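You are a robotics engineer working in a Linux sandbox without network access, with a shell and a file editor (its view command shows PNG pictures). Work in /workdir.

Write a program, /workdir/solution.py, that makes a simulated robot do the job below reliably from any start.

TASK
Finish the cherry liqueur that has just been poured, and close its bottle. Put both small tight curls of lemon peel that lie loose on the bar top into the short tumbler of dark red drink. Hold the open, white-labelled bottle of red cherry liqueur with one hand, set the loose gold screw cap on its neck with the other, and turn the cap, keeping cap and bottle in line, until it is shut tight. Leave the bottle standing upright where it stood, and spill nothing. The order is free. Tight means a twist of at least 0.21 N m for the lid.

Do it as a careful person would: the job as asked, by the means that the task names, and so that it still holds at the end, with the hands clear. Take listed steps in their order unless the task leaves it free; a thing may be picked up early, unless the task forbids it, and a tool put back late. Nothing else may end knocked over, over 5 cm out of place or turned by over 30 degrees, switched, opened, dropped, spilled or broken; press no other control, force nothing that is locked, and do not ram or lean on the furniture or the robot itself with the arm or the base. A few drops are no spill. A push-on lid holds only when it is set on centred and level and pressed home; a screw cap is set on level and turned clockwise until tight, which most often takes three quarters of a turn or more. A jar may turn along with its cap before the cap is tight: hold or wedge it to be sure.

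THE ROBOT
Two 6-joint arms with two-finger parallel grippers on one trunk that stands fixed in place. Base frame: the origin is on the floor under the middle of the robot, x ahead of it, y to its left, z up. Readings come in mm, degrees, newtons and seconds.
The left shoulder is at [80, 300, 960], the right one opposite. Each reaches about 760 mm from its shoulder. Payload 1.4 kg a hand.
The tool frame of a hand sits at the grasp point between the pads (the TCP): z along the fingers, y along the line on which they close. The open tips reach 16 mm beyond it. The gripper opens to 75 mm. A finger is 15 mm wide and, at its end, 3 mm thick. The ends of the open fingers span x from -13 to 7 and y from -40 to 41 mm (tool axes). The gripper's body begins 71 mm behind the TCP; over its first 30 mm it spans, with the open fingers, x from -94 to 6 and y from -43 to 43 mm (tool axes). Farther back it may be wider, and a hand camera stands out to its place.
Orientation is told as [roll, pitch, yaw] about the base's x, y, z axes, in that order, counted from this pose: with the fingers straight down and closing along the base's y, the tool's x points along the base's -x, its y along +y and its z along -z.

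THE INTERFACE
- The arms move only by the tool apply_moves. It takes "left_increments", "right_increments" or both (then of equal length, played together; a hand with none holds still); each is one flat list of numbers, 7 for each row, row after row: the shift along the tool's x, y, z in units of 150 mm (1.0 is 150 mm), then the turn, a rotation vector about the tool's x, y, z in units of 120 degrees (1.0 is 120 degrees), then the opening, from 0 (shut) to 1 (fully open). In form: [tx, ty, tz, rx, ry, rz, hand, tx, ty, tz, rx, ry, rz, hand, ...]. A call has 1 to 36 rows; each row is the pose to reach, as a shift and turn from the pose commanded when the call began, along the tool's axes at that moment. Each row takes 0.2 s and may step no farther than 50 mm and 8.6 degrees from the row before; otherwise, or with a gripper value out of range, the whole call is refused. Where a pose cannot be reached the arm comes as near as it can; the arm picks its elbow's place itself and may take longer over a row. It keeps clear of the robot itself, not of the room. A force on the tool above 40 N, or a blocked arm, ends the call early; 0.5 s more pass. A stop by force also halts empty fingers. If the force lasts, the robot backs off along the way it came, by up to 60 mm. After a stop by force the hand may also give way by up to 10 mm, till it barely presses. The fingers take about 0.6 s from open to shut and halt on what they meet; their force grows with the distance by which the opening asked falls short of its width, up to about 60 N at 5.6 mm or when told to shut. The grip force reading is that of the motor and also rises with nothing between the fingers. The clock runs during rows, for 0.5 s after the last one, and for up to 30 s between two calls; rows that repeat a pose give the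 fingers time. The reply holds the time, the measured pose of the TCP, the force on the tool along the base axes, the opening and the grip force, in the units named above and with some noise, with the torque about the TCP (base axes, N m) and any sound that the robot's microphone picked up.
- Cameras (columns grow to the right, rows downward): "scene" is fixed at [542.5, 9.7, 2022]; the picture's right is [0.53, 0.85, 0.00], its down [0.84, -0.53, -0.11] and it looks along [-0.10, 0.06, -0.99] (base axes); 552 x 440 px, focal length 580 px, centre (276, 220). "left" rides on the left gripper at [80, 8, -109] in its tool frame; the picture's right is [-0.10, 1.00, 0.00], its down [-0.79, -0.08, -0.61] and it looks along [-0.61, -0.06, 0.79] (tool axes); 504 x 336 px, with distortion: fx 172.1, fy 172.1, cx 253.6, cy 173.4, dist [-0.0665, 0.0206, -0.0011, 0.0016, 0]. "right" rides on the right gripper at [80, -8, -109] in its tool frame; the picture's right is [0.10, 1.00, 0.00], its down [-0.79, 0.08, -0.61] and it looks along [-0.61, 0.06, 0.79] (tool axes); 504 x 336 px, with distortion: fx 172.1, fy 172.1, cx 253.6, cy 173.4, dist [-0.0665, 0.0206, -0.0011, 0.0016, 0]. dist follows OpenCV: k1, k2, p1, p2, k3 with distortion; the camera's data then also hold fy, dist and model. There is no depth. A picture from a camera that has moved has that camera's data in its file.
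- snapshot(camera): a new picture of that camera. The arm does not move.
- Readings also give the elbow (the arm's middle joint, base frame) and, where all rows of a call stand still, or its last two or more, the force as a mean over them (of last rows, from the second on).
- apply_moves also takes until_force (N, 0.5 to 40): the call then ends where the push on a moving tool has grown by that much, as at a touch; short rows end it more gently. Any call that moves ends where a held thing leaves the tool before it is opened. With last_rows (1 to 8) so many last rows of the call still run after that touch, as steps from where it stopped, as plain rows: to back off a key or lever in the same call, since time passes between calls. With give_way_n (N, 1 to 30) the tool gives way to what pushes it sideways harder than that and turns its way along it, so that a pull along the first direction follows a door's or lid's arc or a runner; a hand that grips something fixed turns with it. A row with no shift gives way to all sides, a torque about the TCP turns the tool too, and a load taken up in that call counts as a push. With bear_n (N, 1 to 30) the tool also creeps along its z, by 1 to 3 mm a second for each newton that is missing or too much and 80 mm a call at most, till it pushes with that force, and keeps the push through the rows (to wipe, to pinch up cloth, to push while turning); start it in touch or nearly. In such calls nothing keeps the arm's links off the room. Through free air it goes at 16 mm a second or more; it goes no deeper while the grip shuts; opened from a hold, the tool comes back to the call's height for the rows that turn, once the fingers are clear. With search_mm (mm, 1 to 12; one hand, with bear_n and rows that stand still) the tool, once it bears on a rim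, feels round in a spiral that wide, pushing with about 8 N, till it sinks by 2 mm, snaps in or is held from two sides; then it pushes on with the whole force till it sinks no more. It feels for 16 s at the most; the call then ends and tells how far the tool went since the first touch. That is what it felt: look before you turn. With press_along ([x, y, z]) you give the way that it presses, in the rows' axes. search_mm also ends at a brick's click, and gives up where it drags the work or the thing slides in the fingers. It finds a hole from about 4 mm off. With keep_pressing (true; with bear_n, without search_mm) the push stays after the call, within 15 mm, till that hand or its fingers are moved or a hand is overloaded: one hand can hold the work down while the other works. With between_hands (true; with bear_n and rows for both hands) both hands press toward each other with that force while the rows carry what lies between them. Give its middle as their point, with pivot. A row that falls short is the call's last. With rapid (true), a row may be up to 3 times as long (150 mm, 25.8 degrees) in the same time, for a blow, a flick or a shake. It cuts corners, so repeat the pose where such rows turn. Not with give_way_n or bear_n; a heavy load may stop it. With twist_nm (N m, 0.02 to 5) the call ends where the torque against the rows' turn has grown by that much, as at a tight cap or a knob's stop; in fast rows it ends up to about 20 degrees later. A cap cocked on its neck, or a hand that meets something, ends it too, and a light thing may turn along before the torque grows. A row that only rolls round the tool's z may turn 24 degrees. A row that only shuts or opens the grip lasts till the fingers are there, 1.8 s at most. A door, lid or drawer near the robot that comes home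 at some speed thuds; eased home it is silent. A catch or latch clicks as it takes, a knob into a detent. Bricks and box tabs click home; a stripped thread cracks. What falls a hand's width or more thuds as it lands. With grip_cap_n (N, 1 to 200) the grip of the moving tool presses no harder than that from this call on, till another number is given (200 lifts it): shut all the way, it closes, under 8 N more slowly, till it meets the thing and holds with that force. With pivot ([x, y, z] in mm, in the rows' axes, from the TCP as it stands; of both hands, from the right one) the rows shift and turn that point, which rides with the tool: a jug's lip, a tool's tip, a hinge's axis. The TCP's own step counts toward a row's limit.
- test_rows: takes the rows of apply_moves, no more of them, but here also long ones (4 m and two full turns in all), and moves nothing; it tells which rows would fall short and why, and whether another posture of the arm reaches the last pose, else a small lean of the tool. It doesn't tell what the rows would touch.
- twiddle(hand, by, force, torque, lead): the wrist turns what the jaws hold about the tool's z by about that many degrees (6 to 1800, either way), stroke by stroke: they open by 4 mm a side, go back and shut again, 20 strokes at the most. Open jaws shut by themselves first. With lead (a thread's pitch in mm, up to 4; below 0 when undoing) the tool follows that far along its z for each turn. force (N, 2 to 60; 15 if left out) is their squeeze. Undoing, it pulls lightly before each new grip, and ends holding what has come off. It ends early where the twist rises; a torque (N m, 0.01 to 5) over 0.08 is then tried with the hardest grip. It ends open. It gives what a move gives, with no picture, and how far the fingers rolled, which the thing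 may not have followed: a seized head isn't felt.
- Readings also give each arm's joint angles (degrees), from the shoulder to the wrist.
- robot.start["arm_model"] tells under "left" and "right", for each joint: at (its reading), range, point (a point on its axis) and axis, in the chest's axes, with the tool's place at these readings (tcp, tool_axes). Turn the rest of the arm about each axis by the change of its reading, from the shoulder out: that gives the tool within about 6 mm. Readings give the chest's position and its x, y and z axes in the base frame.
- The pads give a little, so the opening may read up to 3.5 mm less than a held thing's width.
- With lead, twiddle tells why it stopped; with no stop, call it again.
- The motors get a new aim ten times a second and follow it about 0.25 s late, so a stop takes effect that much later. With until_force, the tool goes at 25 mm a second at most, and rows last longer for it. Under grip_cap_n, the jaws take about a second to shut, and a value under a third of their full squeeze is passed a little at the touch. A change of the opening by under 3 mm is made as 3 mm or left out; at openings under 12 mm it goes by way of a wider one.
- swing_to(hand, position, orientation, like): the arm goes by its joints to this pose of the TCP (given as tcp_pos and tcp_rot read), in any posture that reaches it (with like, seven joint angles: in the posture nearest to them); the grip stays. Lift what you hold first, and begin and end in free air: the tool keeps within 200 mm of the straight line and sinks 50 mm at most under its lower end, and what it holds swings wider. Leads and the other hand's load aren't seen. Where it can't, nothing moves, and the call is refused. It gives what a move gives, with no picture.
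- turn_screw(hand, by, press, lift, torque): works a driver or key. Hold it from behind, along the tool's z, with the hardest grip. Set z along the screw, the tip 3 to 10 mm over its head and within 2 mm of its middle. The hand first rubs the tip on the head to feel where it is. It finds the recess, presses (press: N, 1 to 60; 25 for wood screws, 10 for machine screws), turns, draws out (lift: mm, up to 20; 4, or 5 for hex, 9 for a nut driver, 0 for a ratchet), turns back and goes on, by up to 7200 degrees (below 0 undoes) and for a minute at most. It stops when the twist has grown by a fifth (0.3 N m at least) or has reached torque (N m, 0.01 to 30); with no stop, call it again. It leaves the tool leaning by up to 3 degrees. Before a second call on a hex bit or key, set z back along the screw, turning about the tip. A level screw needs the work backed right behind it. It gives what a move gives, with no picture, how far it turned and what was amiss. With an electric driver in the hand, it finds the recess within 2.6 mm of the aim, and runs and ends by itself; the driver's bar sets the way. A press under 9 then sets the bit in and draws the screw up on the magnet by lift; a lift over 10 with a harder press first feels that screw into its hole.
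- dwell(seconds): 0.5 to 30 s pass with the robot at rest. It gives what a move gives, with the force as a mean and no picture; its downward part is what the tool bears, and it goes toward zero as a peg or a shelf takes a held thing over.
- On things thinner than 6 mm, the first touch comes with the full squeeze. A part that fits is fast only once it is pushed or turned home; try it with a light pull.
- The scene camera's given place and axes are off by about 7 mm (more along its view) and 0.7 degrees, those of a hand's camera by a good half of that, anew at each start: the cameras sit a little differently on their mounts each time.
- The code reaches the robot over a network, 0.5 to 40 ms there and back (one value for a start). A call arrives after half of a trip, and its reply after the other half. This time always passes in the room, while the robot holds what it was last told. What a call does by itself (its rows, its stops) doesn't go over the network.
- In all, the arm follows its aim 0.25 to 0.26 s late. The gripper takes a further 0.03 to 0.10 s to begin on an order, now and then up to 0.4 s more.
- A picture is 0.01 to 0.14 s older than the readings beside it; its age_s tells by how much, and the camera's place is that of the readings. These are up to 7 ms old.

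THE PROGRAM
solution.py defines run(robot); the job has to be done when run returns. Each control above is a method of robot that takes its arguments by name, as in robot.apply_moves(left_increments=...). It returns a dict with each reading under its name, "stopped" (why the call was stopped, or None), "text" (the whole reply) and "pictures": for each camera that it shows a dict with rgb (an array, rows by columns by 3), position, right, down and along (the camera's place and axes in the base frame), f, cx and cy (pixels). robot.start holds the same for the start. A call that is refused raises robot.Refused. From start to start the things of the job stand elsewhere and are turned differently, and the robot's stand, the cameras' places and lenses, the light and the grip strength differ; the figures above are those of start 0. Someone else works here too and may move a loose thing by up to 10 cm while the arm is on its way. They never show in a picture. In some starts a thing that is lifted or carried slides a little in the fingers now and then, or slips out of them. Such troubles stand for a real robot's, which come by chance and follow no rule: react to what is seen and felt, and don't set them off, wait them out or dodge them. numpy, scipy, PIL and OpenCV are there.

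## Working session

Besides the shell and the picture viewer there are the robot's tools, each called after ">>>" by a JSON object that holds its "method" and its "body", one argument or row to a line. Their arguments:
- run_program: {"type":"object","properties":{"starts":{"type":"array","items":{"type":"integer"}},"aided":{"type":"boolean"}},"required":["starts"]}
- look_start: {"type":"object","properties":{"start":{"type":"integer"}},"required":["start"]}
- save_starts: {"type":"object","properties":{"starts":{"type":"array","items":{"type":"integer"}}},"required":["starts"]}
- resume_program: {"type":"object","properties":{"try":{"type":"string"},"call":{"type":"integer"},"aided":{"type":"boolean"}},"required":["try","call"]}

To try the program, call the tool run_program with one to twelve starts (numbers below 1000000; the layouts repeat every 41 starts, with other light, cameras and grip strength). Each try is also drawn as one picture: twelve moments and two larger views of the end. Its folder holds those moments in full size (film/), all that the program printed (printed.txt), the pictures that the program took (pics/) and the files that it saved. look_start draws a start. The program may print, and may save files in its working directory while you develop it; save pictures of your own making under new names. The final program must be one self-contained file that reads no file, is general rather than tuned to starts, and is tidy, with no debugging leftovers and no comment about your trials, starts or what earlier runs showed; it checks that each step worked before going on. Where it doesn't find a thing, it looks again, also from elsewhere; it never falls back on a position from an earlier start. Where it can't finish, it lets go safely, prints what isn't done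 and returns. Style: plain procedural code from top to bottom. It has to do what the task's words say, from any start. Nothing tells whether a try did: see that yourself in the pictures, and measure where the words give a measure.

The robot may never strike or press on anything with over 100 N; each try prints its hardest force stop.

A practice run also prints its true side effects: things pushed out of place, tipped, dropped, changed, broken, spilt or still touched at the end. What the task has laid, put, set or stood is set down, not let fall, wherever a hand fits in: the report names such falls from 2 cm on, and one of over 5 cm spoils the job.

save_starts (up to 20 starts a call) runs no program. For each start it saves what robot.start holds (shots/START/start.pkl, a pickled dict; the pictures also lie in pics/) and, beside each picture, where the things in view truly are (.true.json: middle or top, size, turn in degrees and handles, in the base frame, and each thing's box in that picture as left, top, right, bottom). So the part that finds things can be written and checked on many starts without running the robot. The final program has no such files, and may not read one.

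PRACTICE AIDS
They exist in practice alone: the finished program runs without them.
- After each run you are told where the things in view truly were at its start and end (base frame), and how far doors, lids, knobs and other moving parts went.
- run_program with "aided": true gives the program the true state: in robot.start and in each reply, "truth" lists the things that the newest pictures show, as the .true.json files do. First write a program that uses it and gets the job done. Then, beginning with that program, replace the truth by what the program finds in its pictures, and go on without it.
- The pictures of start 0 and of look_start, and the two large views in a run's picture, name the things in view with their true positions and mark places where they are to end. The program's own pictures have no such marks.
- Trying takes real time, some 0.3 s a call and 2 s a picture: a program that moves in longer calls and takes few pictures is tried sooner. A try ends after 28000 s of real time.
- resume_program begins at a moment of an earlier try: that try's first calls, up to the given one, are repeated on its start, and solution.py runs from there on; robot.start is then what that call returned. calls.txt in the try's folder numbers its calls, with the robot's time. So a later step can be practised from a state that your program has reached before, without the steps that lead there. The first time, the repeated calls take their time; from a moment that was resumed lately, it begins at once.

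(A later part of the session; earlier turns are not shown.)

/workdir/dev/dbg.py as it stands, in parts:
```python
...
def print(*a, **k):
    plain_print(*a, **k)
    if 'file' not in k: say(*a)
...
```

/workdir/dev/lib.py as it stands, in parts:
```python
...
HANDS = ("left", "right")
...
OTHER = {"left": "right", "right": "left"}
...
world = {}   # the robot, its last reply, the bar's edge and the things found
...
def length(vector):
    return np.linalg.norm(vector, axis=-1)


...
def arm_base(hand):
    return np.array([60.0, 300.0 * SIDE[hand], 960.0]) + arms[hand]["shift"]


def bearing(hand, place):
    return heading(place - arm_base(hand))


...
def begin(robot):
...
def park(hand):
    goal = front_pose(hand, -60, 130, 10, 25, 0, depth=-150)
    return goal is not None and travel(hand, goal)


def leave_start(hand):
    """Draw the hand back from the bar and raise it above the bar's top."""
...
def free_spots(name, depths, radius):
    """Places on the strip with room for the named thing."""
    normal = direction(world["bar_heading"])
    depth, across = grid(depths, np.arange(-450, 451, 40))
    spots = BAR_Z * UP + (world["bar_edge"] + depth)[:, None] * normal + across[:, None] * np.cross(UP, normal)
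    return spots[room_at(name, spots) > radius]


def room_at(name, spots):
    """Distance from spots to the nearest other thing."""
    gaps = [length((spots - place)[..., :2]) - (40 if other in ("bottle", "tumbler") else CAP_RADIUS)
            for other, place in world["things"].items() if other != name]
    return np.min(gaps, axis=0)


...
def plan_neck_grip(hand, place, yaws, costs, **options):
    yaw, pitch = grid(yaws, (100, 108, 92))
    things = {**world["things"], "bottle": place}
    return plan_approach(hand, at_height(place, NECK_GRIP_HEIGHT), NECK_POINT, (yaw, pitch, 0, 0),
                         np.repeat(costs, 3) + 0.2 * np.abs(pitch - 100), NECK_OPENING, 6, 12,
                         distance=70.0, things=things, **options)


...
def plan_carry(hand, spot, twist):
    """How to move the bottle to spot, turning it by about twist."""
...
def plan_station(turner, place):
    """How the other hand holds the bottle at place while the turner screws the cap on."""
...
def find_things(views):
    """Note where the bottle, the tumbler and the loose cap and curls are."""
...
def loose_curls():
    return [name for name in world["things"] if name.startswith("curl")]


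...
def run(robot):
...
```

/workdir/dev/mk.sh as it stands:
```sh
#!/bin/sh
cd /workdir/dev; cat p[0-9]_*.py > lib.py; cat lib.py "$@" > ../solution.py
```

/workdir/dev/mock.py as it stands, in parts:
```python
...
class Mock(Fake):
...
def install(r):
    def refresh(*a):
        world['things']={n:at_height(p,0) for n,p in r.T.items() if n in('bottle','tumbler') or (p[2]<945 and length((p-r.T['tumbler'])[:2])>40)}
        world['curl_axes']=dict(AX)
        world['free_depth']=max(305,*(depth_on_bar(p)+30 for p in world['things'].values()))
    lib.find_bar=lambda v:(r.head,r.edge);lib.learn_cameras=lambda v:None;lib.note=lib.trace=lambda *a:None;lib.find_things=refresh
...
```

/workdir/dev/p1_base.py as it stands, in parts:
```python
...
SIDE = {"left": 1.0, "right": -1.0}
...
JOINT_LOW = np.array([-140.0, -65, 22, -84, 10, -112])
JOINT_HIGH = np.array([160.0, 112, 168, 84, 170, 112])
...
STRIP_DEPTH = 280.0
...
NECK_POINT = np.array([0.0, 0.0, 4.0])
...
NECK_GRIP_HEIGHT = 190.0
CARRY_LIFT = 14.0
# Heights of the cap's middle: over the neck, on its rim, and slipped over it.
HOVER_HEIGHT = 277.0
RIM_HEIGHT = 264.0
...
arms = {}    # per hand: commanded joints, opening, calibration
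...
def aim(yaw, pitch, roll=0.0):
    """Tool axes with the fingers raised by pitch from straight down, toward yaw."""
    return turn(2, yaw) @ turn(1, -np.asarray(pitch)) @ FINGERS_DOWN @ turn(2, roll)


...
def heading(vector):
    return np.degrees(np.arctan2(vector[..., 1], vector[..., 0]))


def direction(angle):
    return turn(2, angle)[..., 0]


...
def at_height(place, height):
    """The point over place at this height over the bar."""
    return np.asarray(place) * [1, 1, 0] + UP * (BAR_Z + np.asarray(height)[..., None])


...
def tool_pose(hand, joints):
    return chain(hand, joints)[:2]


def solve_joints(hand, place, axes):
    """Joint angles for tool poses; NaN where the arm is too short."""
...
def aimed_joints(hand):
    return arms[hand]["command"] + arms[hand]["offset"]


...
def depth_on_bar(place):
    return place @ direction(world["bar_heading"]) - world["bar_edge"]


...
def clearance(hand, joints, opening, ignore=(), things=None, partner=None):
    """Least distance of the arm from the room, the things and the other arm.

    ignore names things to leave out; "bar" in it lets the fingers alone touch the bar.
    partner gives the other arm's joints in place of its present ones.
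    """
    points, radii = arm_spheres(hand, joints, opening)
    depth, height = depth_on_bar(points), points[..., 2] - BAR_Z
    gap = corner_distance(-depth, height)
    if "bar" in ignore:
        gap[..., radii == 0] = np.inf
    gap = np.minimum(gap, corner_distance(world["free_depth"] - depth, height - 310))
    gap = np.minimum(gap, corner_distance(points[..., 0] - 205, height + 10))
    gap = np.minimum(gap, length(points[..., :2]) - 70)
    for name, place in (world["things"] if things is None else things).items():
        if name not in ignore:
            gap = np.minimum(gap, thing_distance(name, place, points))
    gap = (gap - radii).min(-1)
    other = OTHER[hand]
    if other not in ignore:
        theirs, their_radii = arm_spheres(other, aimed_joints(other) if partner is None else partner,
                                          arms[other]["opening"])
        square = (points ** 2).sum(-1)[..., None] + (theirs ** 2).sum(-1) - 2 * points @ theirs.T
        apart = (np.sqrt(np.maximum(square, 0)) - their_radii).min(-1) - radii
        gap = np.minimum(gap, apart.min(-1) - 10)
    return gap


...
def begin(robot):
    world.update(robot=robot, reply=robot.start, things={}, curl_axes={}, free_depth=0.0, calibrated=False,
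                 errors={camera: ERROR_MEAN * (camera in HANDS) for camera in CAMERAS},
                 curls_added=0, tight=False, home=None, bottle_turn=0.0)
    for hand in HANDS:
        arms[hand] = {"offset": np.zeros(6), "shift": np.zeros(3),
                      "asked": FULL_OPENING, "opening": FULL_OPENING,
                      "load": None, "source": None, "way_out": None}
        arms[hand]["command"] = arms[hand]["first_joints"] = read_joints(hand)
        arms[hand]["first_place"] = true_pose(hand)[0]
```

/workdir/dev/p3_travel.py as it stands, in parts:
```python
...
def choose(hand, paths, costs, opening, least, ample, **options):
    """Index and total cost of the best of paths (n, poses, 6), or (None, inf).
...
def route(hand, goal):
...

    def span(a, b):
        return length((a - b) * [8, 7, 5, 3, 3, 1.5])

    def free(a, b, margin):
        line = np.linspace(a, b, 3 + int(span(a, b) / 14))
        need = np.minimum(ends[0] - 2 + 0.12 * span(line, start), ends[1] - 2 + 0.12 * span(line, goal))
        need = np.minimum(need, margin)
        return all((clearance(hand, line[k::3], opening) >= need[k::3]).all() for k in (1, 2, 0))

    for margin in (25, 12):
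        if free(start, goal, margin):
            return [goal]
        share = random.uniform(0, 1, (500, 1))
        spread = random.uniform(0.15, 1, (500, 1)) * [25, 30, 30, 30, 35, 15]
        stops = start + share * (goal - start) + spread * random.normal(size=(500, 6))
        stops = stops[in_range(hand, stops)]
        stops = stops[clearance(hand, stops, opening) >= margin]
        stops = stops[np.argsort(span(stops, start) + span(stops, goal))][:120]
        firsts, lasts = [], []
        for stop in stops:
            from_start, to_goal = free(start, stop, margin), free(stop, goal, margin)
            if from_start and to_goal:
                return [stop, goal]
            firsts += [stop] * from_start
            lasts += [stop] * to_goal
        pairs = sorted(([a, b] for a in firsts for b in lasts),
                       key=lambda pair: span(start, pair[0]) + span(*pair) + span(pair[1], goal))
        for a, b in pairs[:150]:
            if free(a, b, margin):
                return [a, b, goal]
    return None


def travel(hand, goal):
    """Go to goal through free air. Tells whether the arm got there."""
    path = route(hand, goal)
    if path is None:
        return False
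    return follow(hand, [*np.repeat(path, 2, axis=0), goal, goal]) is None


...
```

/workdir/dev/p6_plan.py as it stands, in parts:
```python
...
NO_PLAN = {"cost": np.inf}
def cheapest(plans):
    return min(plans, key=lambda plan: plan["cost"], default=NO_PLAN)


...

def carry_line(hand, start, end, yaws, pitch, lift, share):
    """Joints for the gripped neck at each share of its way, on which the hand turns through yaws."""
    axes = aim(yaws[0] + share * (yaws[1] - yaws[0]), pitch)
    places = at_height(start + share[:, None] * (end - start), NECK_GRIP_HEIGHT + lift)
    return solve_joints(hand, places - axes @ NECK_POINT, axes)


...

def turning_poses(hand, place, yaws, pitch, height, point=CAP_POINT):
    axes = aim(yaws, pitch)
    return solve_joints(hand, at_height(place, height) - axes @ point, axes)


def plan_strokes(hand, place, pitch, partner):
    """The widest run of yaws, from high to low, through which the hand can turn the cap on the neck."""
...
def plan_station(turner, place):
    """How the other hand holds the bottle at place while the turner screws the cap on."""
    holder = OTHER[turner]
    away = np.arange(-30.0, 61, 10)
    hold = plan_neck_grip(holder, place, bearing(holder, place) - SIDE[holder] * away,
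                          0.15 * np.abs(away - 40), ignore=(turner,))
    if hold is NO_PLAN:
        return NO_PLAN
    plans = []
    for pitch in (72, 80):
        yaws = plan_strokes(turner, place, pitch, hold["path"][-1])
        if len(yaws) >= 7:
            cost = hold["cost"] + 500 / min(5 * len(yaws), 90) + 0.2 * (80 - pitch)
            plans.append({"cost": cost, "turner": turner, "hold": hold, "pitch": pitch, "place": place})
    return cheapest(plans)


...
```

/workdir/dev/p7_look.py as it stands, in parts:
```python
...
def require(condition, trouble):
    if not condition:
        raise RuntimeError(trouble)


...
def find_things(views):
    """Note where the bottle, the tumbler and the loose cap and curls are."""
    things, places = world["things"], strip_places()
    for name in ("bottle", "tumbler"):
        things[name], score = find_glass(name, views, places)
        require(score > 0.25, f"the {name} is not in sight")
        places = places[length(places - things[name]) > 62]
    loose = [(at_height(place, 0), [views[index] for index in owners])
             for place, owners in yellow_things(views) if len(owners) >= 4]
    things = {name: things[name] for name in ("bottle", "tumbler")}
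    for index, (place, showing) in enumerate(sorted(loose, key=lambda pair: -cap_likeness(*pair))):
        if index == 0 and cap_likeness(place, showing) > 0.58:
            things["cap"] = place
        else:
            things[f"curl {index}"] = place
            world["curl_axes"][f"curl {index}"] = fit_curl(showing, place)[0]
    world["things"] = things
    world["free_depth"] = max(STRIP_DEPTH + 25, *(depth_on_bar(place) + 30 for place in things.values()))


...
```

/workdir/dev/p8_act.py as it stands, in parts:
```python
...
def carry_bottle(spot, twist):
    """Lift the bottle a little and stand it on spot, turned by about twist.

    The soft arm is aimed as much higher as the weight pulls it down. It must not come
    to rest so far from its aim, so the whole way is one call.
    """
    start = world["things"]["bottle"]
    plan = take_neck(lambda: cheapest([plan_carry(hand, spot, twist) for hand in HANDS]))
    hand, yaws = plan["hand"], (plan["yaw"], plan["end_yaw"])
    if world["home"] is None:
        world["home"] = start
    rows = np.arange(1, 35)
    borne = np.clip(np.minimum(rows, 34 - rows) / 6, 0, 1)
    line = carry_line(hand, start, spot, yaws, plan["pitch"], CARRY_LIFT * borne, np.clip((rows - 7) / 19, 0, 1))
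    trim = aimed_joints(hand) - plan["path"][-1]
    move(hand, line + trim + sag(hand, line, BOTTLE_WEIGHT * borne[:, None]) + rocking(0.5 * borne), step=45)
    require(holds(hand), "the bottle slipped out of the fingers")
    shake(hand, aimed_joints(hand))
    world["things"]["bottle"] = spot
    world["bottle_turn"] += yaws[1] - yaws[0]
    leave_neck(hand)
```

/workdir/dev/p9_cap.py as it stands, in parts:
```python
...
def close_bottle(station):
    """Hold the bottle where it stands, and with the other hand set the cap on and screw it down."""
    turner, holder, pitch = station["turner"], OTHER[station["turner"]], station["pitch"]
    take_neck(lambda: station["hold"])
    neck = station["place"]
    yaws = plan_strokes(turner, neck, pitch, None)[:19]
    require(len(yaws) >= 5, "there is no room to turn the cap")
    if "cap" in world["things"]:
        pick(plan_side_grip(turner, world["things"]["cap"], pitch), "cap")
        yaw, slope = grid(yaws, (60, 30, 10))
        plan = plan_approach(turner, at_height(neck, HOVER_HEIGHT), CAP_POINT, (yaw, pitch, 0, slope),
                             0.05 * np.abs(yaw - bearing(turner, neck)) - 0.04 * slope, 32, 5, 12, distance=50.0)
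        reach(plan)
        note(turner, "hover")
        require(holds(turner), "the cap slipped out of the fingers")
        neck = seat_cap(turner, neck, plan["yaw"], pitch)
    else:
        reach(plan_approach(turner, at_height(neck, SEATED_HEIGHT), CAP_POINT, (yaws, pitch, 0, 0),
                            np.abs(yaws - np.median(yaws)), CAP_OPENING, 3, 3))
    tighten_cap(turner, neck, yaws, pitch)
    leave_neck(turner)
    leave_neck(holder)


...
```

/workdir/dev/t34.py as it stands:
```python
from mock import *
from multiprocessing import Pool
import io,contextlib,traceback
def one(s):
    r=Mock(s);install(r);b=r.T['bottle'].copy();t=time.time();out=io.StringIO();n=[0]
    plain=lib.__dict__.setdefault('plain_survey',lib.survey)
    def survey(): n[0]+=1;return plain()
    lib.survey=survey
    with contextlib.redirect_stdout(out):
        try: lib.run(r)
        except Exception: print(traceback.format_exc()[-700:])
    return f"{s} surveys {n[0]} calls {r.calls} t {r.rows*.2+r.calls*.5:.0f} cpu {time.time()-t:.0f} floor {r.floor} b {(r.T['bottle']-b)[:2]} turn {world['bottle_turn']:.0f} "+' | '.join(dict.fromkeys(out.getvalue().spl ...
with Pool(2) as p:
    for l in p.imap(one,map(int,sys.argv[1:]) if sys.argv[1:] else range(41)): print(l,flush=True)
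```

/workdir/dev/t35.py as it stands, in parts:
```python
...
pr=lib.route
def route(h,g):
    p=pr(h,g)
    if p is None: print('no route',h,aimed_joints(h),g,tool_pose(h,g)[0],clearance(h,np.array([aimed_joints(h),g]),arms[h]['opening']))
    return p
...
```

```bash
cd /workdir/dev; cat > t41.py <<'E'
from mock import *
s=int(sys.argv[1]);r=Mock(s);install(r)
begin(r);world['bar_heading'],world['bar_edge']=r.head,r.edge
for hand in HANDS: leave_start(hand); park(hand)
lib.find_things()
for n in loose_curls(): world['things'].pop(n)
b=world['things']['bottle']
for h in HANDS:
    print(h,'dist',length((b-arm_base(h))[:2]),'station',plan_station(h,b)['cost'])
    for sw in range(-60,61,15):
        y=bearing(h,b)+sw
        print('  swing',sw,[round(plan_neck_grip(h,b,[y],[0],ignore=(OTHER[h],)+ig)['cost'],1) for ig in ((),('tumbler',))])
for spot in free_spots("bottle", (50, 85, 120, 160), 60):
    c=[plan_station(h,spot)['cost'] for h in HANDS]
    if min(c)<np.inf: print(spot[:2],np.round(c),[round(plan_carry(h,spot,0)['cost'],1) for h in HANDS],room_at("bottle", np.linspace(b, spot, 20)).min().round())
E
python t41.py 33
```

```text
left dist 701.2674240259561 station inf
  swing -60 [inf, inf]
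  swing -45 [inf, inf]
  swing -30 [np.float64(0.0), np.float64(0.0)]
  swing -15 [np.float64(0.0), np.float64(0.0)]
  swing 0 [np.float64(5.8), np.float64(0.0)]
  swing 15 [inf, np.float64(0.0)]
  swing 30 [inf, np.float64(0.0)]
  swing 45 [inf, inf]
  swing 60 [inf, inf]
right dist 683.941517967728 station inf
  swing -60 [inf, inf]
  swing -45 [inf, np.float64(0.6)]
  swing -30 [inf, np.float64(0.0)]
  swing -15 [inf, np.float64(0.0)]
  swing 0 [inf, np.float64(0.0)]
  swing 15 [np.float64(0.0), np.float64(0.0)]
  swing 30 [np.float64(0.0), np.float64(0.0)]
  swing 45 [np.float64(0.6), np.float64(0.6)]
  swing 60 [inf, inf]
[ 530. -290.] [inf 17.] [inf, np.float64(2.9)] 56.0
[ 530. -250.] [inf 10.] [inf, np.float64(1.5)] 51.0
[ 530. -210.] [inf 10.] [inf, inf] 45.0
[ 530. -170.] [inf 10.] [inf, inf] 35.0
[ 530. -130.] [14. 12.] [inf, inf] 22.0
[530.  70.] [9. 9.] [inf, inf] 20.0
[530. 110.] [ 9. 11.] [inf, inf] 35.0
[530. 190.] [10. inf] [inf, inf] 17.0
[530. 230.] [10. inf] [inf, inf] 2.0
[530. 270.] [13. inf] [inf, inf] -10.0
[ 565. -250.] [inf 17.] [inf, np.float64(1.5)] 58.0
[ 565. -210.] [inf 13.] [np.float64(5.8), np.float64(1.5)] 53.0
[ 565. -170.] [inf 17.] [inf, inf] 45.0
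[ 565. -130.] [inf 20.] [inf, inf] 33.0
[565. 230.] [13. inf] [inf, inf] -13.0
[565. 270.] [15. inf] [inf, inf] -1.0
[ 600. -210.] [inf 19.] [inf, np.float64(1.5)] 61.0
[600. 230.] [14. inf] [inf, inf] 10.0
```

```bash
cd /workdir/dev; cp p*_*.py old/ ; python - <<'E'
import re
def sub(f,a,b,n=1):
    s=open(f).read(); assert s.count(a)>=1,(f,a); open(f,'w').write(s.replace(a,b))
s=open('p3_travel.py').read()
i=s.index('def route(');j=s.index('def travel(')
new='''def span(a, b):
    """Roughly how far the arm sweeps between two sets of joint angles."""
    return length((a - b) * [8, 7, 5, 3, 3, 1.5])


def route(hand, start, goal, loaded, tries=400, **options):
    """Joint path from start to goal through free air, or None.

    Trees of free moves grow from both ends till they meet. A load stays over the bar if it can.
    """
    opening = arms[hand]["opening"]
    ends = clearance(hand, np.array([start, goal]), opening, **options)
    brink = min(25, *(depth_on_bar(tool_pose(hand, np.array([start, goal]))[0]) - 3))
    random = np.random.default_rng(0)

    def advance(a, b):
        line = np.linspace(a, b, 3 + int(span(a, b) / 14))
        need = np.minimum(ends[0] - 2 + 0.12 * span(line, start), ends[1] - 2 + 0.12 * span(line, goal))
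        free = clearance(hand, line, opening, **options) >= np.minimum(need, margin)
        free &= (depth_on_bar(tool_pose(hand, line)[0]) >= brink) | (not over_bar)
        return line[:np.argmin(np.append(free, False))], free.all()

    def shortened(path):
        ahead = next(k for k in range(len(path) - 1, 0, -1) if k == 1 or advance(path[0], path[k])[1])
        return [path[ahead], *(shortened(path[ahead:]) if ahead < len(path) - 1 else [])]

    for margin, over_bar, count in ((25, loaded, tries // 4), (12, loaded, tries), (12, False, tries)):
        if advance(start, goal)[1]:
            return [goal]
        trees = [[start]], [[goal]]
        for attempt in range(count):
            spread = random.uniform(0.1, 0.6 + attempt / 150) * np.array([25, 30, 30, 30, 35, 15])
            target = start + random.uniform() * (goal - start) + spread * random.normal(size=6)
            target = np.clip(target, JOINT_LOW + 6, JOINT_HIGH - 6)
            for tree in trees[::(-1) ** attempt]:
                branch = min(tree, key=lambda path: span(path[-1], target))
                line, met = advance(branch[-1], target)
                if len(line) < 3:
                    break
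                target = line[-1 if met else 2 * len(line) // 3]
                tree.append([*branch, line[len(line) // 3], target])
            else:
                if met:
                    path = shortened(trees[0][-1] + trees[1][-1][-2::-1])
                    return path
    return None


'''
s=s[:i]+new+s[j:]
s=s.replace('path = route(hand, goal)','path = route(hand, aimed_joints(hand), goal, arms[hand]["load"] is not None)')
open('p3_travel.py','w').write(s)

sub('p7_look.py','''    world["free_depth"] = max(STRIP_DEPTH + 25, *(depth_on_bar(place) + 30 for place in things.values()))''',
'''    world["deepest"] = max(world["deepest"], *(depth_on_bar(place) + 30 for place in things.values()))
    world["free_depth"] = world["deepest"]''')
sub('p1_base.py','free_depth=0.0, calibrated','free_depth=0.0, deepest=STRIP_DEPTH + 25, calibrated')
sub('mock.py',"world['free_depth']=max(305,*(depth_on_bar(p)+30 for p in world['things'].values()))","world['free_depth']=world['deepest']=max(world['deepest'],*(depth_on_bar(p)+30 for p in world['things'].values()))")

s=open('p6_plan.py').read()
i=s.index('def carry_line(');j=s.index('def turning_poses(')
new='''def carry_way(start, end, bulge, share):
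    """Places at each share of the way from start to end, which bows out sideways by bulge."""
    aside = bulge * direction(heading(end - start) + 90)
    return start + share[:, None] * (end - start) + np.sin(np.pi * share)[:, None] * aside


def carry_line(hand, places, yaws, pitch, lift):
    """Joints for the gripped neck with the bottle over each of places."""
    axes = aim(yaws, pitch)
    return solve_joints(hand, at_height(places, NECK_GRIP_HEIGHT + lift) - axes @ NECK_POINT, axes)


def plan_carry(hand, spot, twist):
    """How to move the bottle to spot, turning it by about twist."""
    place, share = world["things"]["bottle"], np.linspace(0, 1, 20)
    ways = {bulge: carry_way(place, spot, bulge, share) for bulge in (0, 25, -25, 50, -50, 80, -80)}
    ways = {bulge: way for bulge, way in ways.items()
            if room_at("bottle", way).min() > min(55, room_at("bottle", way[[0, -1]]).min() - 1)
            and depth_on_bar(way).min() > min(45, depth_on_bar(way[[0, -1]]).min() - 1)
            and depth_on_bar(way).max() < max(STRIP_DEPTH - 40, depth_on_bar(way[[0, -1]]).max() + 1)}
    best = NO_PLAN
    for swing in (0, -15, 15, -30, 30, -45, 45) if ways else ():
        yaw = bearing(hand, place) + swing
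        grip = plan_neck_grip(hand, place, [yaw], [0.1 * abs(swing)])
        if grip["cost"] >= best["cost"]:
            continue
        changes = np.arange(-60.0, 61, 10)
        put = plan_neck_grip(hand, spot, yaw + twist + changes, 0.25 * np.abs(changes))
        if grip["cost"] + put["cost"] < best["cost"]:
            lines = [carry_line(hand, way, yaw + share * (put["yaw"] - yaw), grip["pitch"], 20) for way in ways.values()]
            index, cost = choose(hand, np.array(lines), 0.15 * np.abs(list(ways)), 25, 10, 20, ignore=("bottle",))
            if index is not None:
                best = cheapest([best, {**grip, "cost": grip["cost"] + put["cost"] + cost,
                                        "end_yaw": put["yaw"], "bulge": list(ways)[index]}])
    return best


'''
s=s[:i]+new+s[j:]
s=s.replace('"pitch": pitch, "place": place})','"pitch": pitch, "place": place,\n                          "yaws": yaws[:19]})')
open('p6_plan.py','w').write(s)
sub('p8_act.py','''    line = carry_line(hand, start, spot, yaws, plan["pitch"], CARRY_LIFT * borne, np.clip((rows - 7) / 19, 0, 1))
''','''    share = np.clip((rows - 7) / 19, 0, 1)
    line = carry_line(hand, carry_way(start, spot, plan["bulge"], share), np.interp(share, (0, 1), yaws),
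                      plan["pitch"] + CARRY_TILT * borne, CARRY_LIFT * borne)
''')
sub('p8_act.py','''    start = world["things"]["bottle"]
    plan = take_neck''','''    start = world["things"]["bottle"]
    for hand in HANDS:
        park(hand)
    plan = take_neck''')
sub('p1_base.py','CARRY_LIFT = 14.0\n','CARRY_LIFT = 14.0\nCARRY_TILT = 2.5\n')
sub('p9_cap.py','''    neck = station["place"]
    yaws = plan_strokes(turner, neck, pitch, None)[:19]
    require(len(yaws) >= 5, "there is no room to turn the cap")
''','''    neck, yaws = station["place"], station["yaws"]
''')
sub('t35.py','''def route(h,g):
    p=pr(h,g)''','''def route(h,st,g,*a,**k):
    p=pr(h,st,g,*a,**k)''')
E
sh mk.sh dbg.py; timeout 560 python t34.py 2>&1 | cut -c1-220 | awk '{ if ($0 !~ /turn -?[0-9]+ Done.$/ || $11>0 || $9>12) print; else n++ } END {print n, "plain"}'
```

```text
19 surveys 8 calls 165 t 322 cpu 10 floor 0 b [0. 0.] turn 0 Trouble: a curl is out of reach | Not done: the curls are not both in the drink; the cap is not on tight
22 surveys 8 calls 292 t 575 cpu 8 floor 0 b [0. 0.] turn 0 Not done: the curls are not both in the drink
25 surveys 0 calls 5 t 12 cpu 1 floor 0 b [0. 0.] turn 0 -10.] |  [ -3. -32.  98.  76.  49. -12.] |  [ -7. -34.  97.  76.  52. -14.] |  [-11. -37.  97.  76.  54. -16.] |  [-15. -40.  97.  76.  57. -18.] |  [-19. -43.  97
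33 surveys 3 calls 223 t 432 cpu 6 floor 7 b [-0. -0.] turn 0 Done.
37 plain
```

```bash
cd /workdir/dev; python - <<'E' 2>&1 | tail -32 | cut -c1-200
from mock import *
r=Mock(25);install(r);print(r.head,r.edge,r.T)
pr=lib.route
def route(h,st,g,*a,**k):
    p=pr(h,st,g,*a,**k);print(h,st,g,p,clearance(h,np.array([st,g]),75));return p
lib.route=route
lib.run(r)
E
```

```text
 [ 16.  -9. 102.  74.  62.   7.]
 [ 17. -11. 101.  74.  57.   5.]
 [ 17. -13. 100.  75.  51.   3.]
 [ 17. -14. 100.  75.  46.   1.]
 [ 17. -16.  99.  75.  40.  -0.]
 [ 17. -18.  98.  75.  35.  -2.]
 [ 17. -18.  98.  75.  35.  -2.]
 [ 13. -21.  98.  75.  37.  -4.]
 [  9. -24.  98.  75.  40.  -6.]
 [  5. -26.  98.  76.  43.  -8.]
 [  1. -29.  98.  76.  46. -10.]
 [ -3. -32.  98.  76.  49. -12.]
 [ -7. -34.  97.  76.  52. -14.]
 [-11. -37.  97.  76.  54. -16.]
 [-15. -40.  97.  76.  57. -18.]
 [-19. -43.  97.  77.  60. -20.]
 [-23. -45.  97.  77.  63. -22.]
 [-27. -48.  97.  77.  66. -23.]
 [-31. -51.  97.  77.  69. -25.]
 [145. -34.  99. 175. 109. 153.]
 [141. -32. 100. 174. 106. 151.]
 [137. -29. 100. 174. 103. 149.]
 [137. -29. 100. 174. 103. 149.]
 [133. -35. 103. 170. 103. 147.]
 [-52. -54. 105.  78.  76. -35.]
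 [-56. -51. 109.  79.  76. -37.]
 [-60. -48. 113.  79.  76. -39.]
 [-65. -46. 117.  79.  75. -41.]
 [-69. -43. 121.  80.  75. -43.]
 [-73. -40. 125.  80.  74. -45.]
 [-78. -38. 130.  80.  74. -47.]
 [-78. -38. 130.  80.  74. -47.]]
```

```bash
cd /workdir/dev; python - <<'E'
def sub(f,a,b,n=1):
    s=open(f).read(); assert s.count(a)>=1,(f,a); open(f,'w').write(s.replace(a,b))
sub('p1_base.py','''    gap = (gap - radii).min(-1)
''','''    wrist_out = ((points[..., -2, :] - arm_base(hand)) * direction(-SIDE[hand] * joints[..., 0])).sum(-1)
    gap = np.minimum((gap - radii).min(-1), wrist_out - 45)
''')
sub('p1_base.py','''Least distance of the arm from the room, the things and the other arm.''','''Least distance of the arm from the room, the things, the other arm and its own first axis.''')
E
sh mk.sh dbg.py; python t34.py 25 29 4 33 | cut -c1-200
```

```text
25 surveys 3 calls 217 t 447 cpu 7 floor 0 b [ 0. -0.] turn 0 Done.
29 surveys 2 calls 167 t 332 cpu 5 floor 0 b [ 0. -0.] turn 0 Done.
4 surveys 2 calls 167 t 330 cpu 5 floor 0 b [0. 0.] turn 0 Done.
33 surveys 3 calls 223 t 432 cpu 6 floor 7 b [-0. -0.] turn 0 Done.
```

>>> {"method": "run_program", "body": {
  "starts": [13,14,15,16,17,20,22,23],
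  "aided": true
}}

```text
start 13: the program ran to its end; ended at 701 s after 453 calls; force stops 1, the hardest at 40 N; side effects: none; picture: runs/030_start13/film.png
truly, at the start (base frame, mm): lemon twist middle [709.0, -269.0, 928.0], turned 73.0 degrees; tumbler middle [686.0, -59.0, 966.0], turned -120.0 degrees; lemon twist middle [611.0, -156.0, 928.0], turned 64.0 degrees; liqueur bottle middle [579.0, 105.0, 1046.0], turned 66.0 degrees; lid middle [650.0, 250.0, 931.0], turned 90.0 degrees; middle bar drawer middle [703.0, -200.0, 771.0], slid to 0.0 (shut 0.0, open 320.0); left bar drawer middle [703.0, 490.0, 771.0], slid to 0.0 (shut 0.0, open 320.0)
truly, at the end (base frame, mm): tumbler middle [686.0, -59.0, 966.0], turned -120.0 degrees; liqueur bottle middle [579.0, 105.0, 1046.0], turned 65.0 degrees; lid middle [592.0, 269.0, 931.0], turned 92.0 degrees; left bar drawer middle [703.0, 490.0, 771.0], slid to 0.0 (shut 0.0, open 320.0); lemon reamer middle [905.0, 325.0, 951.0], turned -90.0 degrees; empty swing-top bottle middle [895.0, 438.0, 1014.0], turned -90.0 degrees; empty swing-top bottle lever middle [888.0, 438.0, 1068.0], turned to -0.0 degrees (shut 0.0, open 135.0); empty swing-top bottle bail middle [895.0, 438.0, 1093.0], turned to -0.0 degrees (shut 0.0, open 170.0); empty swing-top bottle stopper middle [895.0, 438.0, 1113.0], turned to 0.0 degrees (shut 0.0, open 180.0); middle bar drawer middle [703.0, -200.0, 771.0], slid to 0.0 (shut 0.0, open 320.0); honey jar middle [895.0, 553.0, 968.0], turned -90.0 degrees; lid middle [895.0, 553.0, 1012.0], turned -90.0 degrees
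truly, parts that move: middle bar drawer slides from 0 (shut) to 320 (open) mm: 0 at the start, 0 to 0 on the way, 0 at the end; left bar drawer slides from 0 (shut) to 320 (open) mm: 0 at the start, 0 to 0 on the way, 0 at the end; lemon juice bottle stopper turns from 0 (shut) to 180 (open) degrees: -157.3 at the start, -157.3 to -157.3 on the way, -157.3 at the end; lemon juice bottle bail turns from 0 (shut) to 170 (open) degrees: 168.1 at the start, 168.1 to 168.1 on the way, 168.1 at the end; lemon juice bottle lever turns from 0 (shut) to 135 (open) degrees: 24.3 at the start, 24.3 to 24.3 on the way, 24.3 at the end; honey syrup bottle lever turns from 0 (shut) to 135 (open) degrees: 25 at the start, 25 to 25 on the way, 25 at the end; honey syrup bottle bail turns from 0 (shut) to 170 (open) degrees: 160.2 at the start, 160.2 to 160.2 on the way, 160.2 at the end; honey syrup bottle stopper turns from 0 (shut) to 180 (open) degrees: -63.8 at the start, -63.8 to -63.8 on the way, -63.8 at the end
Trouble: the right hand met something
Trouble: the cap is no longer where it was
Trouble: the cap is no longer where it was
Trouble: the cap is no longer where it was
Trouble: the cap is no longer where it was
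Trouble: the cap is no longer where it was
Trouble: the cap is no longer where it was
Trouble: the cap is no longer where it was
Not done: the cap is not on tight

start 14: the program ran to its end; ended at 794 s after 468 calls; force stops 0; side effects: none; picture: runs/030_start14/film.png
truly, at the start (base frame, mm): lemon twist middle [620.0, -158.0, 928.0], turned -77.0 degrees; tumbler middle [607.0, -17.0, 966.0], turned -180.0 degrees; lemon twist middle [585.0, 102.0, 928.0], turned -142.0 degrees; liqueur bottle middle [602.0, 200.0, 1046.0], turned -99.0 degrees; middle bar drawer middle [653.0, -150.0, 771.0], slid to 0.0 (shut 0.0, open 320.0); left bar drawer middle [653.0, 540.0, 771.0], slid to 0.0 (shut 0.0, open 320.0); lemon juice bottle middle [820.0, -356.0, 1014.0], turned 100.0 degrees; lemon juice bottle stopper middle [821.0, -320.0, 1029.0], turned to -157.3 degrees (shut 0.0, open 180.0)
truly, at the end (base frame, mm): tumbler middle [607.0, -17.0, 966.0], turned -179.0 degrees; liqueur bottle middle [602.0, 200.0, 1046.0], turned -100.0 degrees; lid middle [535.0, 311.0, 931.0], turned 91.0 degrees; lemon reamer middle [855.0, 375.0, 951.0], turned -90.0 degrees; empty swing-top bottle middle [812.0, 545.0, 1014.0], turned -90.0 degrees; empty swing-top bottle lever middle [805.0, 545.0, 1068.0], turned to -0.0 degrees (shut 0.0, open 135.0); empty swing-top bottle bail middle [812.0, 545.0, 1093.0], turned to -0.0 degrees (shut 0.0, open 170.0); empty swing-top bottle stopper middle [812.0, 545.0, 1113.0], turned to 0.0 degrees (shut 0.0, open 180.0); lemon middle [965.0, 244.0, 953.0]
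truly, parts that move: middle bar drawer slides from 0 (shut) to 320 (open) mm: 0 at the start, 0 to 0 on the way, 0 at the end; left bar drawer slides from 0 (shut) to 320 (open) mm: 0 at the start, 0 to 0 on the way, 0 at the end; lemon juice bottle stopper turns from 0 (shut) to 180 (open) degrees: -157.3 at the start, -157.3 to -157.3 on the way, -157.3 at the end; lemon juice bottle lever turns from 0 (shut) to 135 (open) degrees: 24.3 at the start, 24.3 to 24.3 on the way, 24.3 at the end; lemon juice bottle bail turns from 0 (shut) to 170 (open) degrees: 168.1 at the start, 168.1 to 168.1 on the way, 168.1 at the end; honey syrup bottle stopper turns from 0 (shut) to 180 (open) degrees: -63.8 at the start, -63.8 to -63.8 on the way, -63.8 at the end; honey syrup bottle lever turns from 0 (shut) to 135 (open) degrees: 25 at the start, 25 to 25 on the way, 25 at the end; honey syrup bottle bail turns from 0 (shut) to 170 (open) degrees: 160.2 at the start, 160.2 to 160.2 on the way, 160.2 at the end
Trouble: the cap is no longer where it was
Trouble: the cap is no longer where it was
Trouble: the cap is no longer where it was
Trouble: the cap is no longer where it was
Trouble: the cap is no longer where it was
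Trouble: the cap is no longer where it was
Trouble: the cap is no longer where it was
Trouble: the cap is no longer where it was
Not done: the cap is not on tight

start 15: the program ran to its end; ended at 724 s after 434 calls; force stops 0; side effects: none; picture: runs/030_start15/film.png
truly, at the start (base frame, mm): lemon twist middle [443.0, -173.0, 928.0], turned 49.0 degrees; tumbler middle [610.0, -13.0, 966.0], turned 14.0 degrees; lemon twist middle [522.0, 31.0, 928.0], turned -163.0 degrees; liqueur bottle middle [608.0, 242.0, 1046.0], turned 32.0 degrees; lid middle [500.0, 250.0, 931.0], turned 90.0 degrees; middle bar drawer middle [553.0, -200.0, 771.0], slid to 0.0 (shut 0.0, open 320.0); left bar drawer middle [553.0, 490.0, 771.0], slid to 0.0 (shut 0.0, open 320.0); lemon juice bottle middle [720.0, -406.0, 1014.0], turned 100.0 degrees
truly, at the end (base frame, mm): tumbler middle [610.0, -13.0, 966.0], turned 14.0 degrees; lemon twist middle [590.0, -14.0, 940.0], turned -37.0 degrees; liqueur bottle middle [608.0, 242.0, 1046.0], turned 32.0 degrees; lid middle [437.0, 270.0, 931.0], turned 92.0 degrees; lemon reamer middle [755.0, 325.0, 951.0], turned -90.0 degrees; lemon dish middle [880.0, 170.0, 939.0], turned 90.0 degrees; empty swing-top bottle lever middle [738.0, 534.0, 1068.0], turned to -0.0 degrees (shut 0.0, open 135.0); empty swing-top bottle stopper middle [745.0, 534.0, 1113.0], turned to 0.0 degrees (shut 0.0, open 180.0); empty swing-top bottle bail middle [745.0, 534.0, 1093.0], turned to -0.0 degrees (shut 0.0, open 170.0); empty swing-top bottle middle [745.0, 534.0, 1014.0], turned -90.0 degrees
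truly, parts that move: middle bar drawer slides from 0 (shut) to 320 (open) mm: 0 at the start, 0 to 0 on the way, 0 at the end; left bar drawer slides from 0 (shut) to 320 (open) mm: 0 at the start, 0 to 0 on the way, 0 at the end; lemon juice bottle stopper turns from 0 (shut) to 180 (open) degrees: -157.3 at the start, -157.3 to -157.3 on the way, -157.3 at the end; lemon juice bottle lever turns from 0 (shut) to 135 (open) degrees: 24.3 at the start, 24.3 to 24.3 on the way, 24.3 at the end; lemon juice bottle bail turns from 0 (shut) to 170 (open) degrees: 168.1 at the start, 168.1 to 168.1 on the way, 168.1 at the end; honey syrup bottle stopper turns from 0 (shut) to 180 (open) degrees: -63.8 at the start, -63.8 to -63.8 on the way, -63.8 at the end; empty swing-top bottle lever turns from 0 (shut) to 135 (open) degrees: -0 at the start, -0 to -0 on the way, -0 at the end; empty swing-top bottle bail turns from 0 (shut) to 170 (open) degrees: -0 at the start, -0 to -0 on the way, -0 at the end
Trouble: the tumbler is no longer where it was
Trouble: the tumbler is no longer where it was
Trouble: the cap is no longer where it was
Trouble: the cap is no longer where it was
Trouble: the cap is no longer where it was
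Trouble: the cap is no longer where it was
Trouble: the cap is no longer where it was
Trouble: the cap is no longer where it was
Not done: the cap is not on tight

start 16: the program ran to its end; ended at 663 s after 409 calls; force stops 0; side effects: none; picture: runs/030_start16/film.png
truly, at the start (base frame, mm): lemon twist middle [558.0, -491.0, 928.0], turned -94.0 degrees; tumbler middle [419.0, -256.0, 966.0], turned 58.0 degrees; lemon twist middle [484.0, -134.0, 928.0], turned -55.0 degrees; liqueur bottle middle [662.0, -116.0, 1046.0], turned 154.0 degrees; left bar drawer middle [553.0, 290.0, 771.0], slid to 0.0 (shut 0.0, open 320.0); lid middle [500.0, 50.0, 931.0], turned 90.0 degrees; middle bar drawer middle [553.0, -400.0, 771.0], slid to 0.0 (shut 0.0, open 320.0)
truly, at the end (base frame, mm): tumbler middle [419.0, -256.0, 966.0], turned 58.0 degrees; liqueur bottle middle [537.0, -89.0, 1046.0], turned 150.0 degrees; lid middle [435.0, -9.0, 931.0], turned 79.0 degrees; lemon reamer middle [755.0, 125.0, 951.0], turned -90.0 degrees; lemon middle [865.0, -6.0, 953.0]; lemon dish middle [880.0, -30.0, 939.0], turned 90.0 degrees; lemon middle [888.0, -55.0, 951.0]; empty swing-top bottle lever middle [773.0, 295.0, 1068.0], turned to -0.0 degrees (shut 0.0, open 135.0); empty swing-top bottle stopper middle [780.0, 295.0, 1113.0], turned to 0.0 degrees (shut 0.0, open 180.0); empty swing-top bottle bail middle [780.0, 295.0, 1093.0], turned to -0.0 degrees (shut 0.0, open 170.0); left bar drawer middle [553.0, 290.0, 771.0], slid to 0.0 (shut 0.0, open 320.0); empty swing-top bottle middle [780.0, 295.0, 1014.0], turned -90.0 degrees; middle bar drawer middle [553.0, -400.0, 771.0], slid to 0.0 (shut 0.0, open 320.0)
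truly, parts that move: left bar drawer slides from 0 (shut) to 320 (open) mm: 0 at the start, 0 to 0 on the way, 0 at the end; middle bar drawer slides from 0 (shut) to 320 (open) mm: 0 at the start, 0 to 0 on the way, 0 at the end; lemon juice bottle stopper turns from 0 (shut) to 180 (open) degrees: -157.3 at the start, -157.3 to -157.3 on the way, -157.3 at the end; lemon juice bottle bail turns from 0 (shut) to 170 (open) degrees: 168.1 at the start, 168.1 to 168.1 on the way, 168.1 at the end; lemon juice bottle lever turns from 0 (shut) to 135 (open) degrees: 24.3 at the start, 24.3 to 24.3 on the way, 24.3 at the end; honey syrup bottle lever turns from 0 (shut) to 135 (open) degrees: 25 at the start, 25 to 25 on the way, 25 at the end; honey syrup bottle stopper turns from 0 (shut) to 180 (open) degrees: -63.8 at the start, -63.8 to -63.8 on the way, -63.8 at the end; honey syrup bottle bail turns from 0 (shut) to 170 (open) degrees: 160.2 at the start, 160.2 to 160.2 on the way, 160.2 at the end
Trouble: the tumbler is no longer where it was
Trouble: the tumbler is not in sight
Trouble: the tumbler is not in sight
Trouble: the cap is no longer where it was
Trouble: the cap is no longer where it was
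Trouble: the cap is no longer where it was
Trouble: the cap is no longer where it was
Not done: the cap is not on tight; the bottle is not back in its place

start 17: the program ran to its end; ended at 757 s after 457 calls; force stops 0; side effects: none; picture: runs/030_start17/film.png
truly, at the start (base frame, mm): lemon twist middle [572.0, -144.0, 928.0], turned -43.0 degrees; tumbler middle [463.0, -212.0, 966.0], turned -114.0 degrees; lemon twist middle [481.0, -30.0, 928.0], turned 95.0 degrees; liqueur bottle middle [537.0, 60.0, 1046.0], turned -114.0 degrees; lid middle [500.0, 150.0, 931.0], turned 90.0 degrees; middle bar drawer middle [553.0, -300.0, 771.0], slid to 0.0 (shut 0.0, open 320.0); left bar drawer middle [553.0, 390.0, 771.0], slid to 0.0 (shut 0.0, open 320.0)
truly, at the end (base frame, mm): tumbler middle [463.0, -212.0, 966.0], turned -114.0 degrees; liqueur bottle middle [536.0, 59.0, 1046.0], turned -117.0 degrees; lid middle [436.0, 150.0, 931.0], turned 62.0 degrees; left bar drawer middle [553.0, 390.0, 771.0], slid to 0.0 (shut 0.0, open 320.0); lemon reamer middle [755.0, 225.0, 951.0], turned -90.0 degrees; lemon middle [865.0, 94.0, 953.0]; lemon middle [888.0, 45.0, 951.0]; lemon dish middle [880.0, 70.0, 939.0], turned 90.0 degrees; empty swing-top bottle middle [745.0, 416.0, 1014.0], turned -90.0 degrees; empty swing-top bottle lever middle [738.0, 416.0, 1068.0], turned to -0.0 degrees (shut 0.0, open 135.0); gin bottle middle [780.0, -345.0, 1072.0], turned 60.0 degrees; empty swing-top bottle bail middle [745.0, 416.0, 1093.0], turned to -0.0 degrees (shut 0.0, open 170.0); gin bottle cap middle [780.0, -345.0, 1218.0], turned 60.0 degrees; middle bar drawer middle [553.0, -300.0, 771.0], slid to 0.0 (shut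 0.0, open 320.0); empty swing-top bottle stopper middle [745.0, 416.0, 1113.0], turned to 0.0 degrees (shut 0.0, open 180.0)
truly, parts that move: middle bar drawer slides from 0 (shut) to 320 (open) mm: 0 at the start, 0 to 0 on the way, 0 at the end; left bar drawer slides from 0 (shut) to 320 (open) mm: 0 at the start, 0 to 0 on the way, 0 at the end; lemon juice bottle stopper turns from 0 (shut) to 180 (open) degrees: -157.3 at the start, -157.3 to -157.3 on the way, -157.3 at the end; lemon juice bottle bail turns from 0 (shut) to 170 (open) degrees: 168.1 at the start, 168.1 to 168.1 on the way, 168.1 at the end; lemon juice bottle lever turns from 0 (shut) to 135 (open) degrees: 24.3 at the start, 24.3 to 24.3 on the way, 24.3 at the end; honey syrup bottle lever turns from 0 (shut) to 135 (open) degrees: 25 at the start, 25 to 25 on the way, 25 at the end; honey syrup bottle bail turns from 0 (shut) to 170 (open) degrees: 160.2 at the start, 160.2 to 160.2 on the way, 160.2 at the end; honey syrup bottle stopper turns from 0 (shut) to 180 (open) degrees: -63.8 at the start, -63.8 to -63.8 on the way, -63.8 at the end
Trouble: the left hand did not get through
Trouble: the cap is no longer where it was
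Trouble: the cap is no longer where it was
Trouble: the cap is no longer where it was
Trouble: the cap is no longer where it was
Trouble: the cap is no longer where it was
Trouble: the cap is no longer where it was
Trouble: the cap is no longer where it was
Not done: the cap is not on tight

start 20: the program crashed; ended at 103 s after 69 calls; force stops 0; side effects: none; picture: runs/030_start20/film.png
truly, at the start (base frame, mm): lemon twist middle [628.0, -262.0, 928.0], turned 13.0 degrees; tumbler middle [669.0, -119.0, 966.0], turned -114.0 degrees; lemon twist middle [571.0, 18.0, 928.0], turned 100.0 degrees; liqueur bottle middle [625.0, 107.0, 1046.0], turned 151.0 degrees; lid middle [650.0, 200.0, 931.0], turned 90.0 degrees; middle bar drawer middle [703.0, -250.0, 771.0], slid to 0.0 (shut 0.0, open 320.0); left bar drawer middle [703.0, 440.0, 771.0], slid to 0.0 (shut 0.0, open 320.0)
truly, at the end (base frame, mm): lemon twist middle [684.0, -116.0, 940.0], turned 18.0 degrees; tumbler middle [669.0, -119.0, 966.0], turned -114.0 degrees; lemon twist middle [571.0, 18.0, 928.0], turned 100.0 degrees; liqueur bottle middle [625.0, 107.0, 1046.0], turned 151.0 degrees; lid middle [650.0, 200.0, 931.0], turned 90.0 degrees; middle bar drawer middle [703.0, -250.0, 771.0], slid to 0.0 (shut 0.0, open 320.0); left bar drawer middle [703.0, 440.0, 771.0], slid to 0.0 (shut 0.0, open 320.0)
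truly, parts that move: middle bar drawer slides from 0 (shut) to 320 (open) mm: 0 at the start, 0 to 0 on the way, 0 at the end; left bar drawer slides from 0 (shut) to 320 (open) mm: 0 at the start, 0 to 0 on the way, 0 at the end; lemon juice bottle stopper turns from 0 (shut) to 180 (open) degrees: -157.3 at the start, -157.3 to -157.3 on the way, -157.3 at the end; lemon juice bottle bail turns from 0 (shut) to 170 (open) degrees: 168.1 at the start, 168.1 to 168.1 on the way, 168.1 at the end; lemon juice bottle lever turns from 0 (shut) to 135 (open) degrees: 24.3 at the start, 24.3 to 24.3 on the way, 24.3 at the end; honey syrup bottle lever turns from 0 (shut) to 135 (open) degrees: 25 at the start, 25 to 25 on the way, 25 at the end; honey syrup bottle bail turns from 0 (shut) to 170 (open) degrees: 160.2 at the start, 160.2 to 160.2 on the way, 160.2 at the end; honey syrup bottle stopper turns from 0 (shut) to 180 (open) degrees: -63.8 at the start, -63.8 to -63.8 on the way, -63.8 at the end
Traceback (most recent call last):
  File "solution.py", line 1639, in run
    def run(robot): plain_run(Counting(robot))
                    ~~~~~~~~~^^^^^^^^^^^^^^^^^
  File "solution.py", line 1563, in run
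    work()
    ~~~~^^
  File "solution.py", line 1537, in work
    add_curl()
    ~~~~~~~~^^
  File "solution.py", line 1368, in add_curl
    pick(plan_curl_pinch(hand, name, world["things"][name]), name)
    ~~~~^^^^^^^^^^^^^^^^^^^^^^^^^^^^^^^^^^^^^^^^^^^^^^^^^^^^^^^^^^
  File "solution.py", line 1299, in pick
    reach(plan)
    ~~~~~^^^^^^
  File "solution.py", line 1242, in reach
    come_near(plan)
    ~~~~~~~~~^^^^^^
  File "solution.py", line 1237, in come_near
    require(travel(plan["hand"], plan["path"][0]), f"the {plan['hand']} hand did not get through")
            ~~~~~~^^^^^^^^^^^^^^^^^^^^^^^^^^^^^^^
  File "solution.py", line 533, in travel
    path = route(hand, aimed_joints(hand), goal, arms[hand]["load"] is not None)
  File "solution.py", line 510, in route
    if advance(start, goal)[1]:
       ~~~~~~~^^^^^^^^^^^^^
  File "solution.py", line 499, in advance
    line = np.linspace(a, b, 3 + int(span(a, b) / 14))
                                 ~~~^^^^^^^^^^^^^^^^^
ValueError: cannot convert float NaN to integer

start 22: the program ran to its end; ended at 779 s after 462 calls; force stops 0; side effects: liqueur bottle was pushed out of place; picture: runs/030_start22/film.png
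truly, at the start (base frame, mm): tumbler middle [593.0, -107.0, 966.0], turned 89.0 degrees; lemon twist middle [575.0, -55.0, 928.0], turned -1.0 degrees; liqueur bottle middle [706.0, 22.0, 1046.0], turned -125.0 degrees; lid middle [600.0, 250.0, 931.0], turned 90.0 degrees; middle bar drawer middle [653.0, -200.0, 771.0], slid to 0.0 (shut 0.0, open 320.0); left bar drawer middle [653.0, 490.0, 771.0], slid to 0.0 (shut 0.0, open 320.0); lemon juice bottle middle [820.0, -406.0, 1014.0], turned 100.0 degrees
truly, at the end (base frame, mm): tumbler middle [593.0, -107.0, 966.0], turned 89.0 degrees; liqueur bottle middle [559.0, 108.0, 1046.0], turned -128.0 degrees; lid middle [535.0, 230.0, 931.0], turned 86.0 degrees; left bar drawer middle [653.0, 490.0, 771.0], slid to 0.0 (shut 0.0, open 320.0); lemon reamer middle [855.0, 325.0, 951.0], turned -90.0 degrees; empty swing-top bottle middle [845.0, 428.0, 1014.0], turned -90.0 degrees; empty swing-top bottle lever middle [838.0, 428.0, 1068.0], turned to -0.0 degrees (shut 0.0, open 135.0); empty swing-top bottle bail middle [845.0, 428.0, 1093.0], turned to -0.0 degrees (shut 0.0, open 170.0); empty swing-top bottle stopper middle [845.0, 428.0, 1113.0], turned to 0.0 degrees (shut 0.0, open 180.0); middle bar drawer middle [653.0, -200.0, 771.0], slid to 0.0 (shut 0.0, open 320.0); gin bottle middle [880.0, -245.0, 1072.0], turned 60.0 degrees
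truly, parts that move: middle bar drawer slides from 0 (shut) to 320 (open) mm: 0 at the start, 0 to 0 on the way, 0 at the end; left bar drawer slides from 0 (shut) to 320 (open) mm: 0 at the start, 0 to 0 on the way, 0 at the end; lemon juice bottle lever turns from 0 (shut) to 135 (open) degrees: 24.3 at the start, 24.3 to 24.3 on the way, 24.3 at the end; lemon juice bottle bail turns from 0 (shut) to 170 (open) degrees: 168.1 at the start, 168.1 to 168.1 on the way, 168.1 at the end; lemon juice bottle stopper turns from 0 (shut) to 180 (open) degrees: -157.3 at the start, -157.3 to -157.3 on the way, -157.3 at the end; honey syrup bottle lever turns from 0 (shut) to 135 (open) degrees: 25 at the start, 25 to 25 on the way, 25 at the end; honey syrup bottle bail turns from 0 (shut) to 170 (open) degrees: 160.2 at the start, 160.2 to 160.2 on the way, 160.2 at the end; honey syrup bottle stopper turns from 0 (shut) to 180 (open) degrees: -63.8 at the start, -63.8 to -63.8 on the way, -63.8 at the end
Trouble: the cap is no longer where it was
Trouble: the cap is no longer where it was
Trouble: the cap is no longer where it was
Trouble: the cap is no longer where it was
Trouble: the cap is no longer where it was
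Trouble: the cap is no longer where it was
Trouble: the cap is no longer where it was
Not done: the cap is not on tight; the bottle is not back in its place

start 23: the program ran to its end; ended at 728 s after 457 calls; force stops 0; side effects: liqueur bottle was pushed out of place; picture: runs/030_start23/film.png
truly, at the start (base frame, mm): lemon twist middle [576.0, -166.0, 928.0], turned 23.0 degrees; tumbler middle [645.0, -228.0, 966.0], turned -41.0 degrees; lemon twist middle [549.0, 105.0, 928.0], turned -105.0 degrees; liqueur bottle middle [731.0, 76.0, 1046.0], turned -151.0 degrees; lid middle [650.0, 250.0, 931.0], turned 90.0 degrees; middle bar drawer middle [703.0, -200.0, 771.0], slid to 0.0 (shut 0.0, open 320.0); left bar drawer middle [703.0, 490.0, 771.0], slid to 0.0 (shut 0.0, open 320.0)
truly, at the end (base frame, mm): tumbler middle [645.0, -228.0, 966.0], turned -41.0 degrees; liqueur bottle middle [580.0, 71.0, 1046.0], turned -154.0 degrees; lid middle [587.0, 229.0, 931.0], turned 87.0 degrees; lemon reamer middle [905.0, 325.0, 951.0], turned -90.0 degrees; empty swing-top bottle middle [895.0, 457.0, 1014.0], turned -90.0 degrees; empty swing-top bottle lever middle [888.0, 457.0, 1068.0], turned to -0.0 degrees (shut 0.0, open 135.0); empty swing-top bottle bail middle [895.0, 457.0, 1093.0], turned to -0.0 degrees (shut 0.0, open 170.0); empty swing-top bottle stopper middle [895.0, 457.0, 1113.0], turned to 0.0 degrees (shut 0.0, open 180.0)
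truly, parts that move: middle bar drawer slides from 0 (shut) to 320 (open) mm: 0 at the start, 0 to 0 on the way, 0 at the end; left bar drawer slides from 0 (shut) to 320 (open) mm: 0 at the start, 0 to 0 on the way, 0 at the end; lemon juice bottle stopper turns from 0 (shut) to 180 (open) degrees: -157.3 at the start, -157.3 to -157.3 on the way, -157.3 at the end; lemon juice bottle bail turns from 0 (shut) to 170 (open) degrees: 168.1 at the start, 168.1 to 168.1 on the way, 168.1 at the end; lemon juice bottle lever turns from 0 (shut) to 135 (open) degrees: 24.3 at the start, 24.3 to 24.3 on the way, 24.3 at the end; honey syrup bottle stopper turns from 0 (shut) to 180 (open) degrees: -63.8 at the start, -63.8 to -63.8 on the way, -63.8 at the end; honey syrup bottle lever turns from 0 (shut) to 135 (open) degrees: 25 at the start, 25 to 25 on the way, 25 at the end; honey syrup bottle bail turns from 0 (shut) to 170 (open) degrees: 160.2 at the start, 160.2 to 160.2 on the way, 160.2 at the end
Trouble: the cap is no longer where it was
Trouble: the cap is no longer where it was
Trouble: the cap is no longer where it was
Trouble: the cap is no longer where it was
Trouble: the cap is no longer where it was
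Trouble: the cap is no longer where it was
Trouble: the cap is no longer where it was
Not done: the cap is not on tight; the bottle is not back in its place
```

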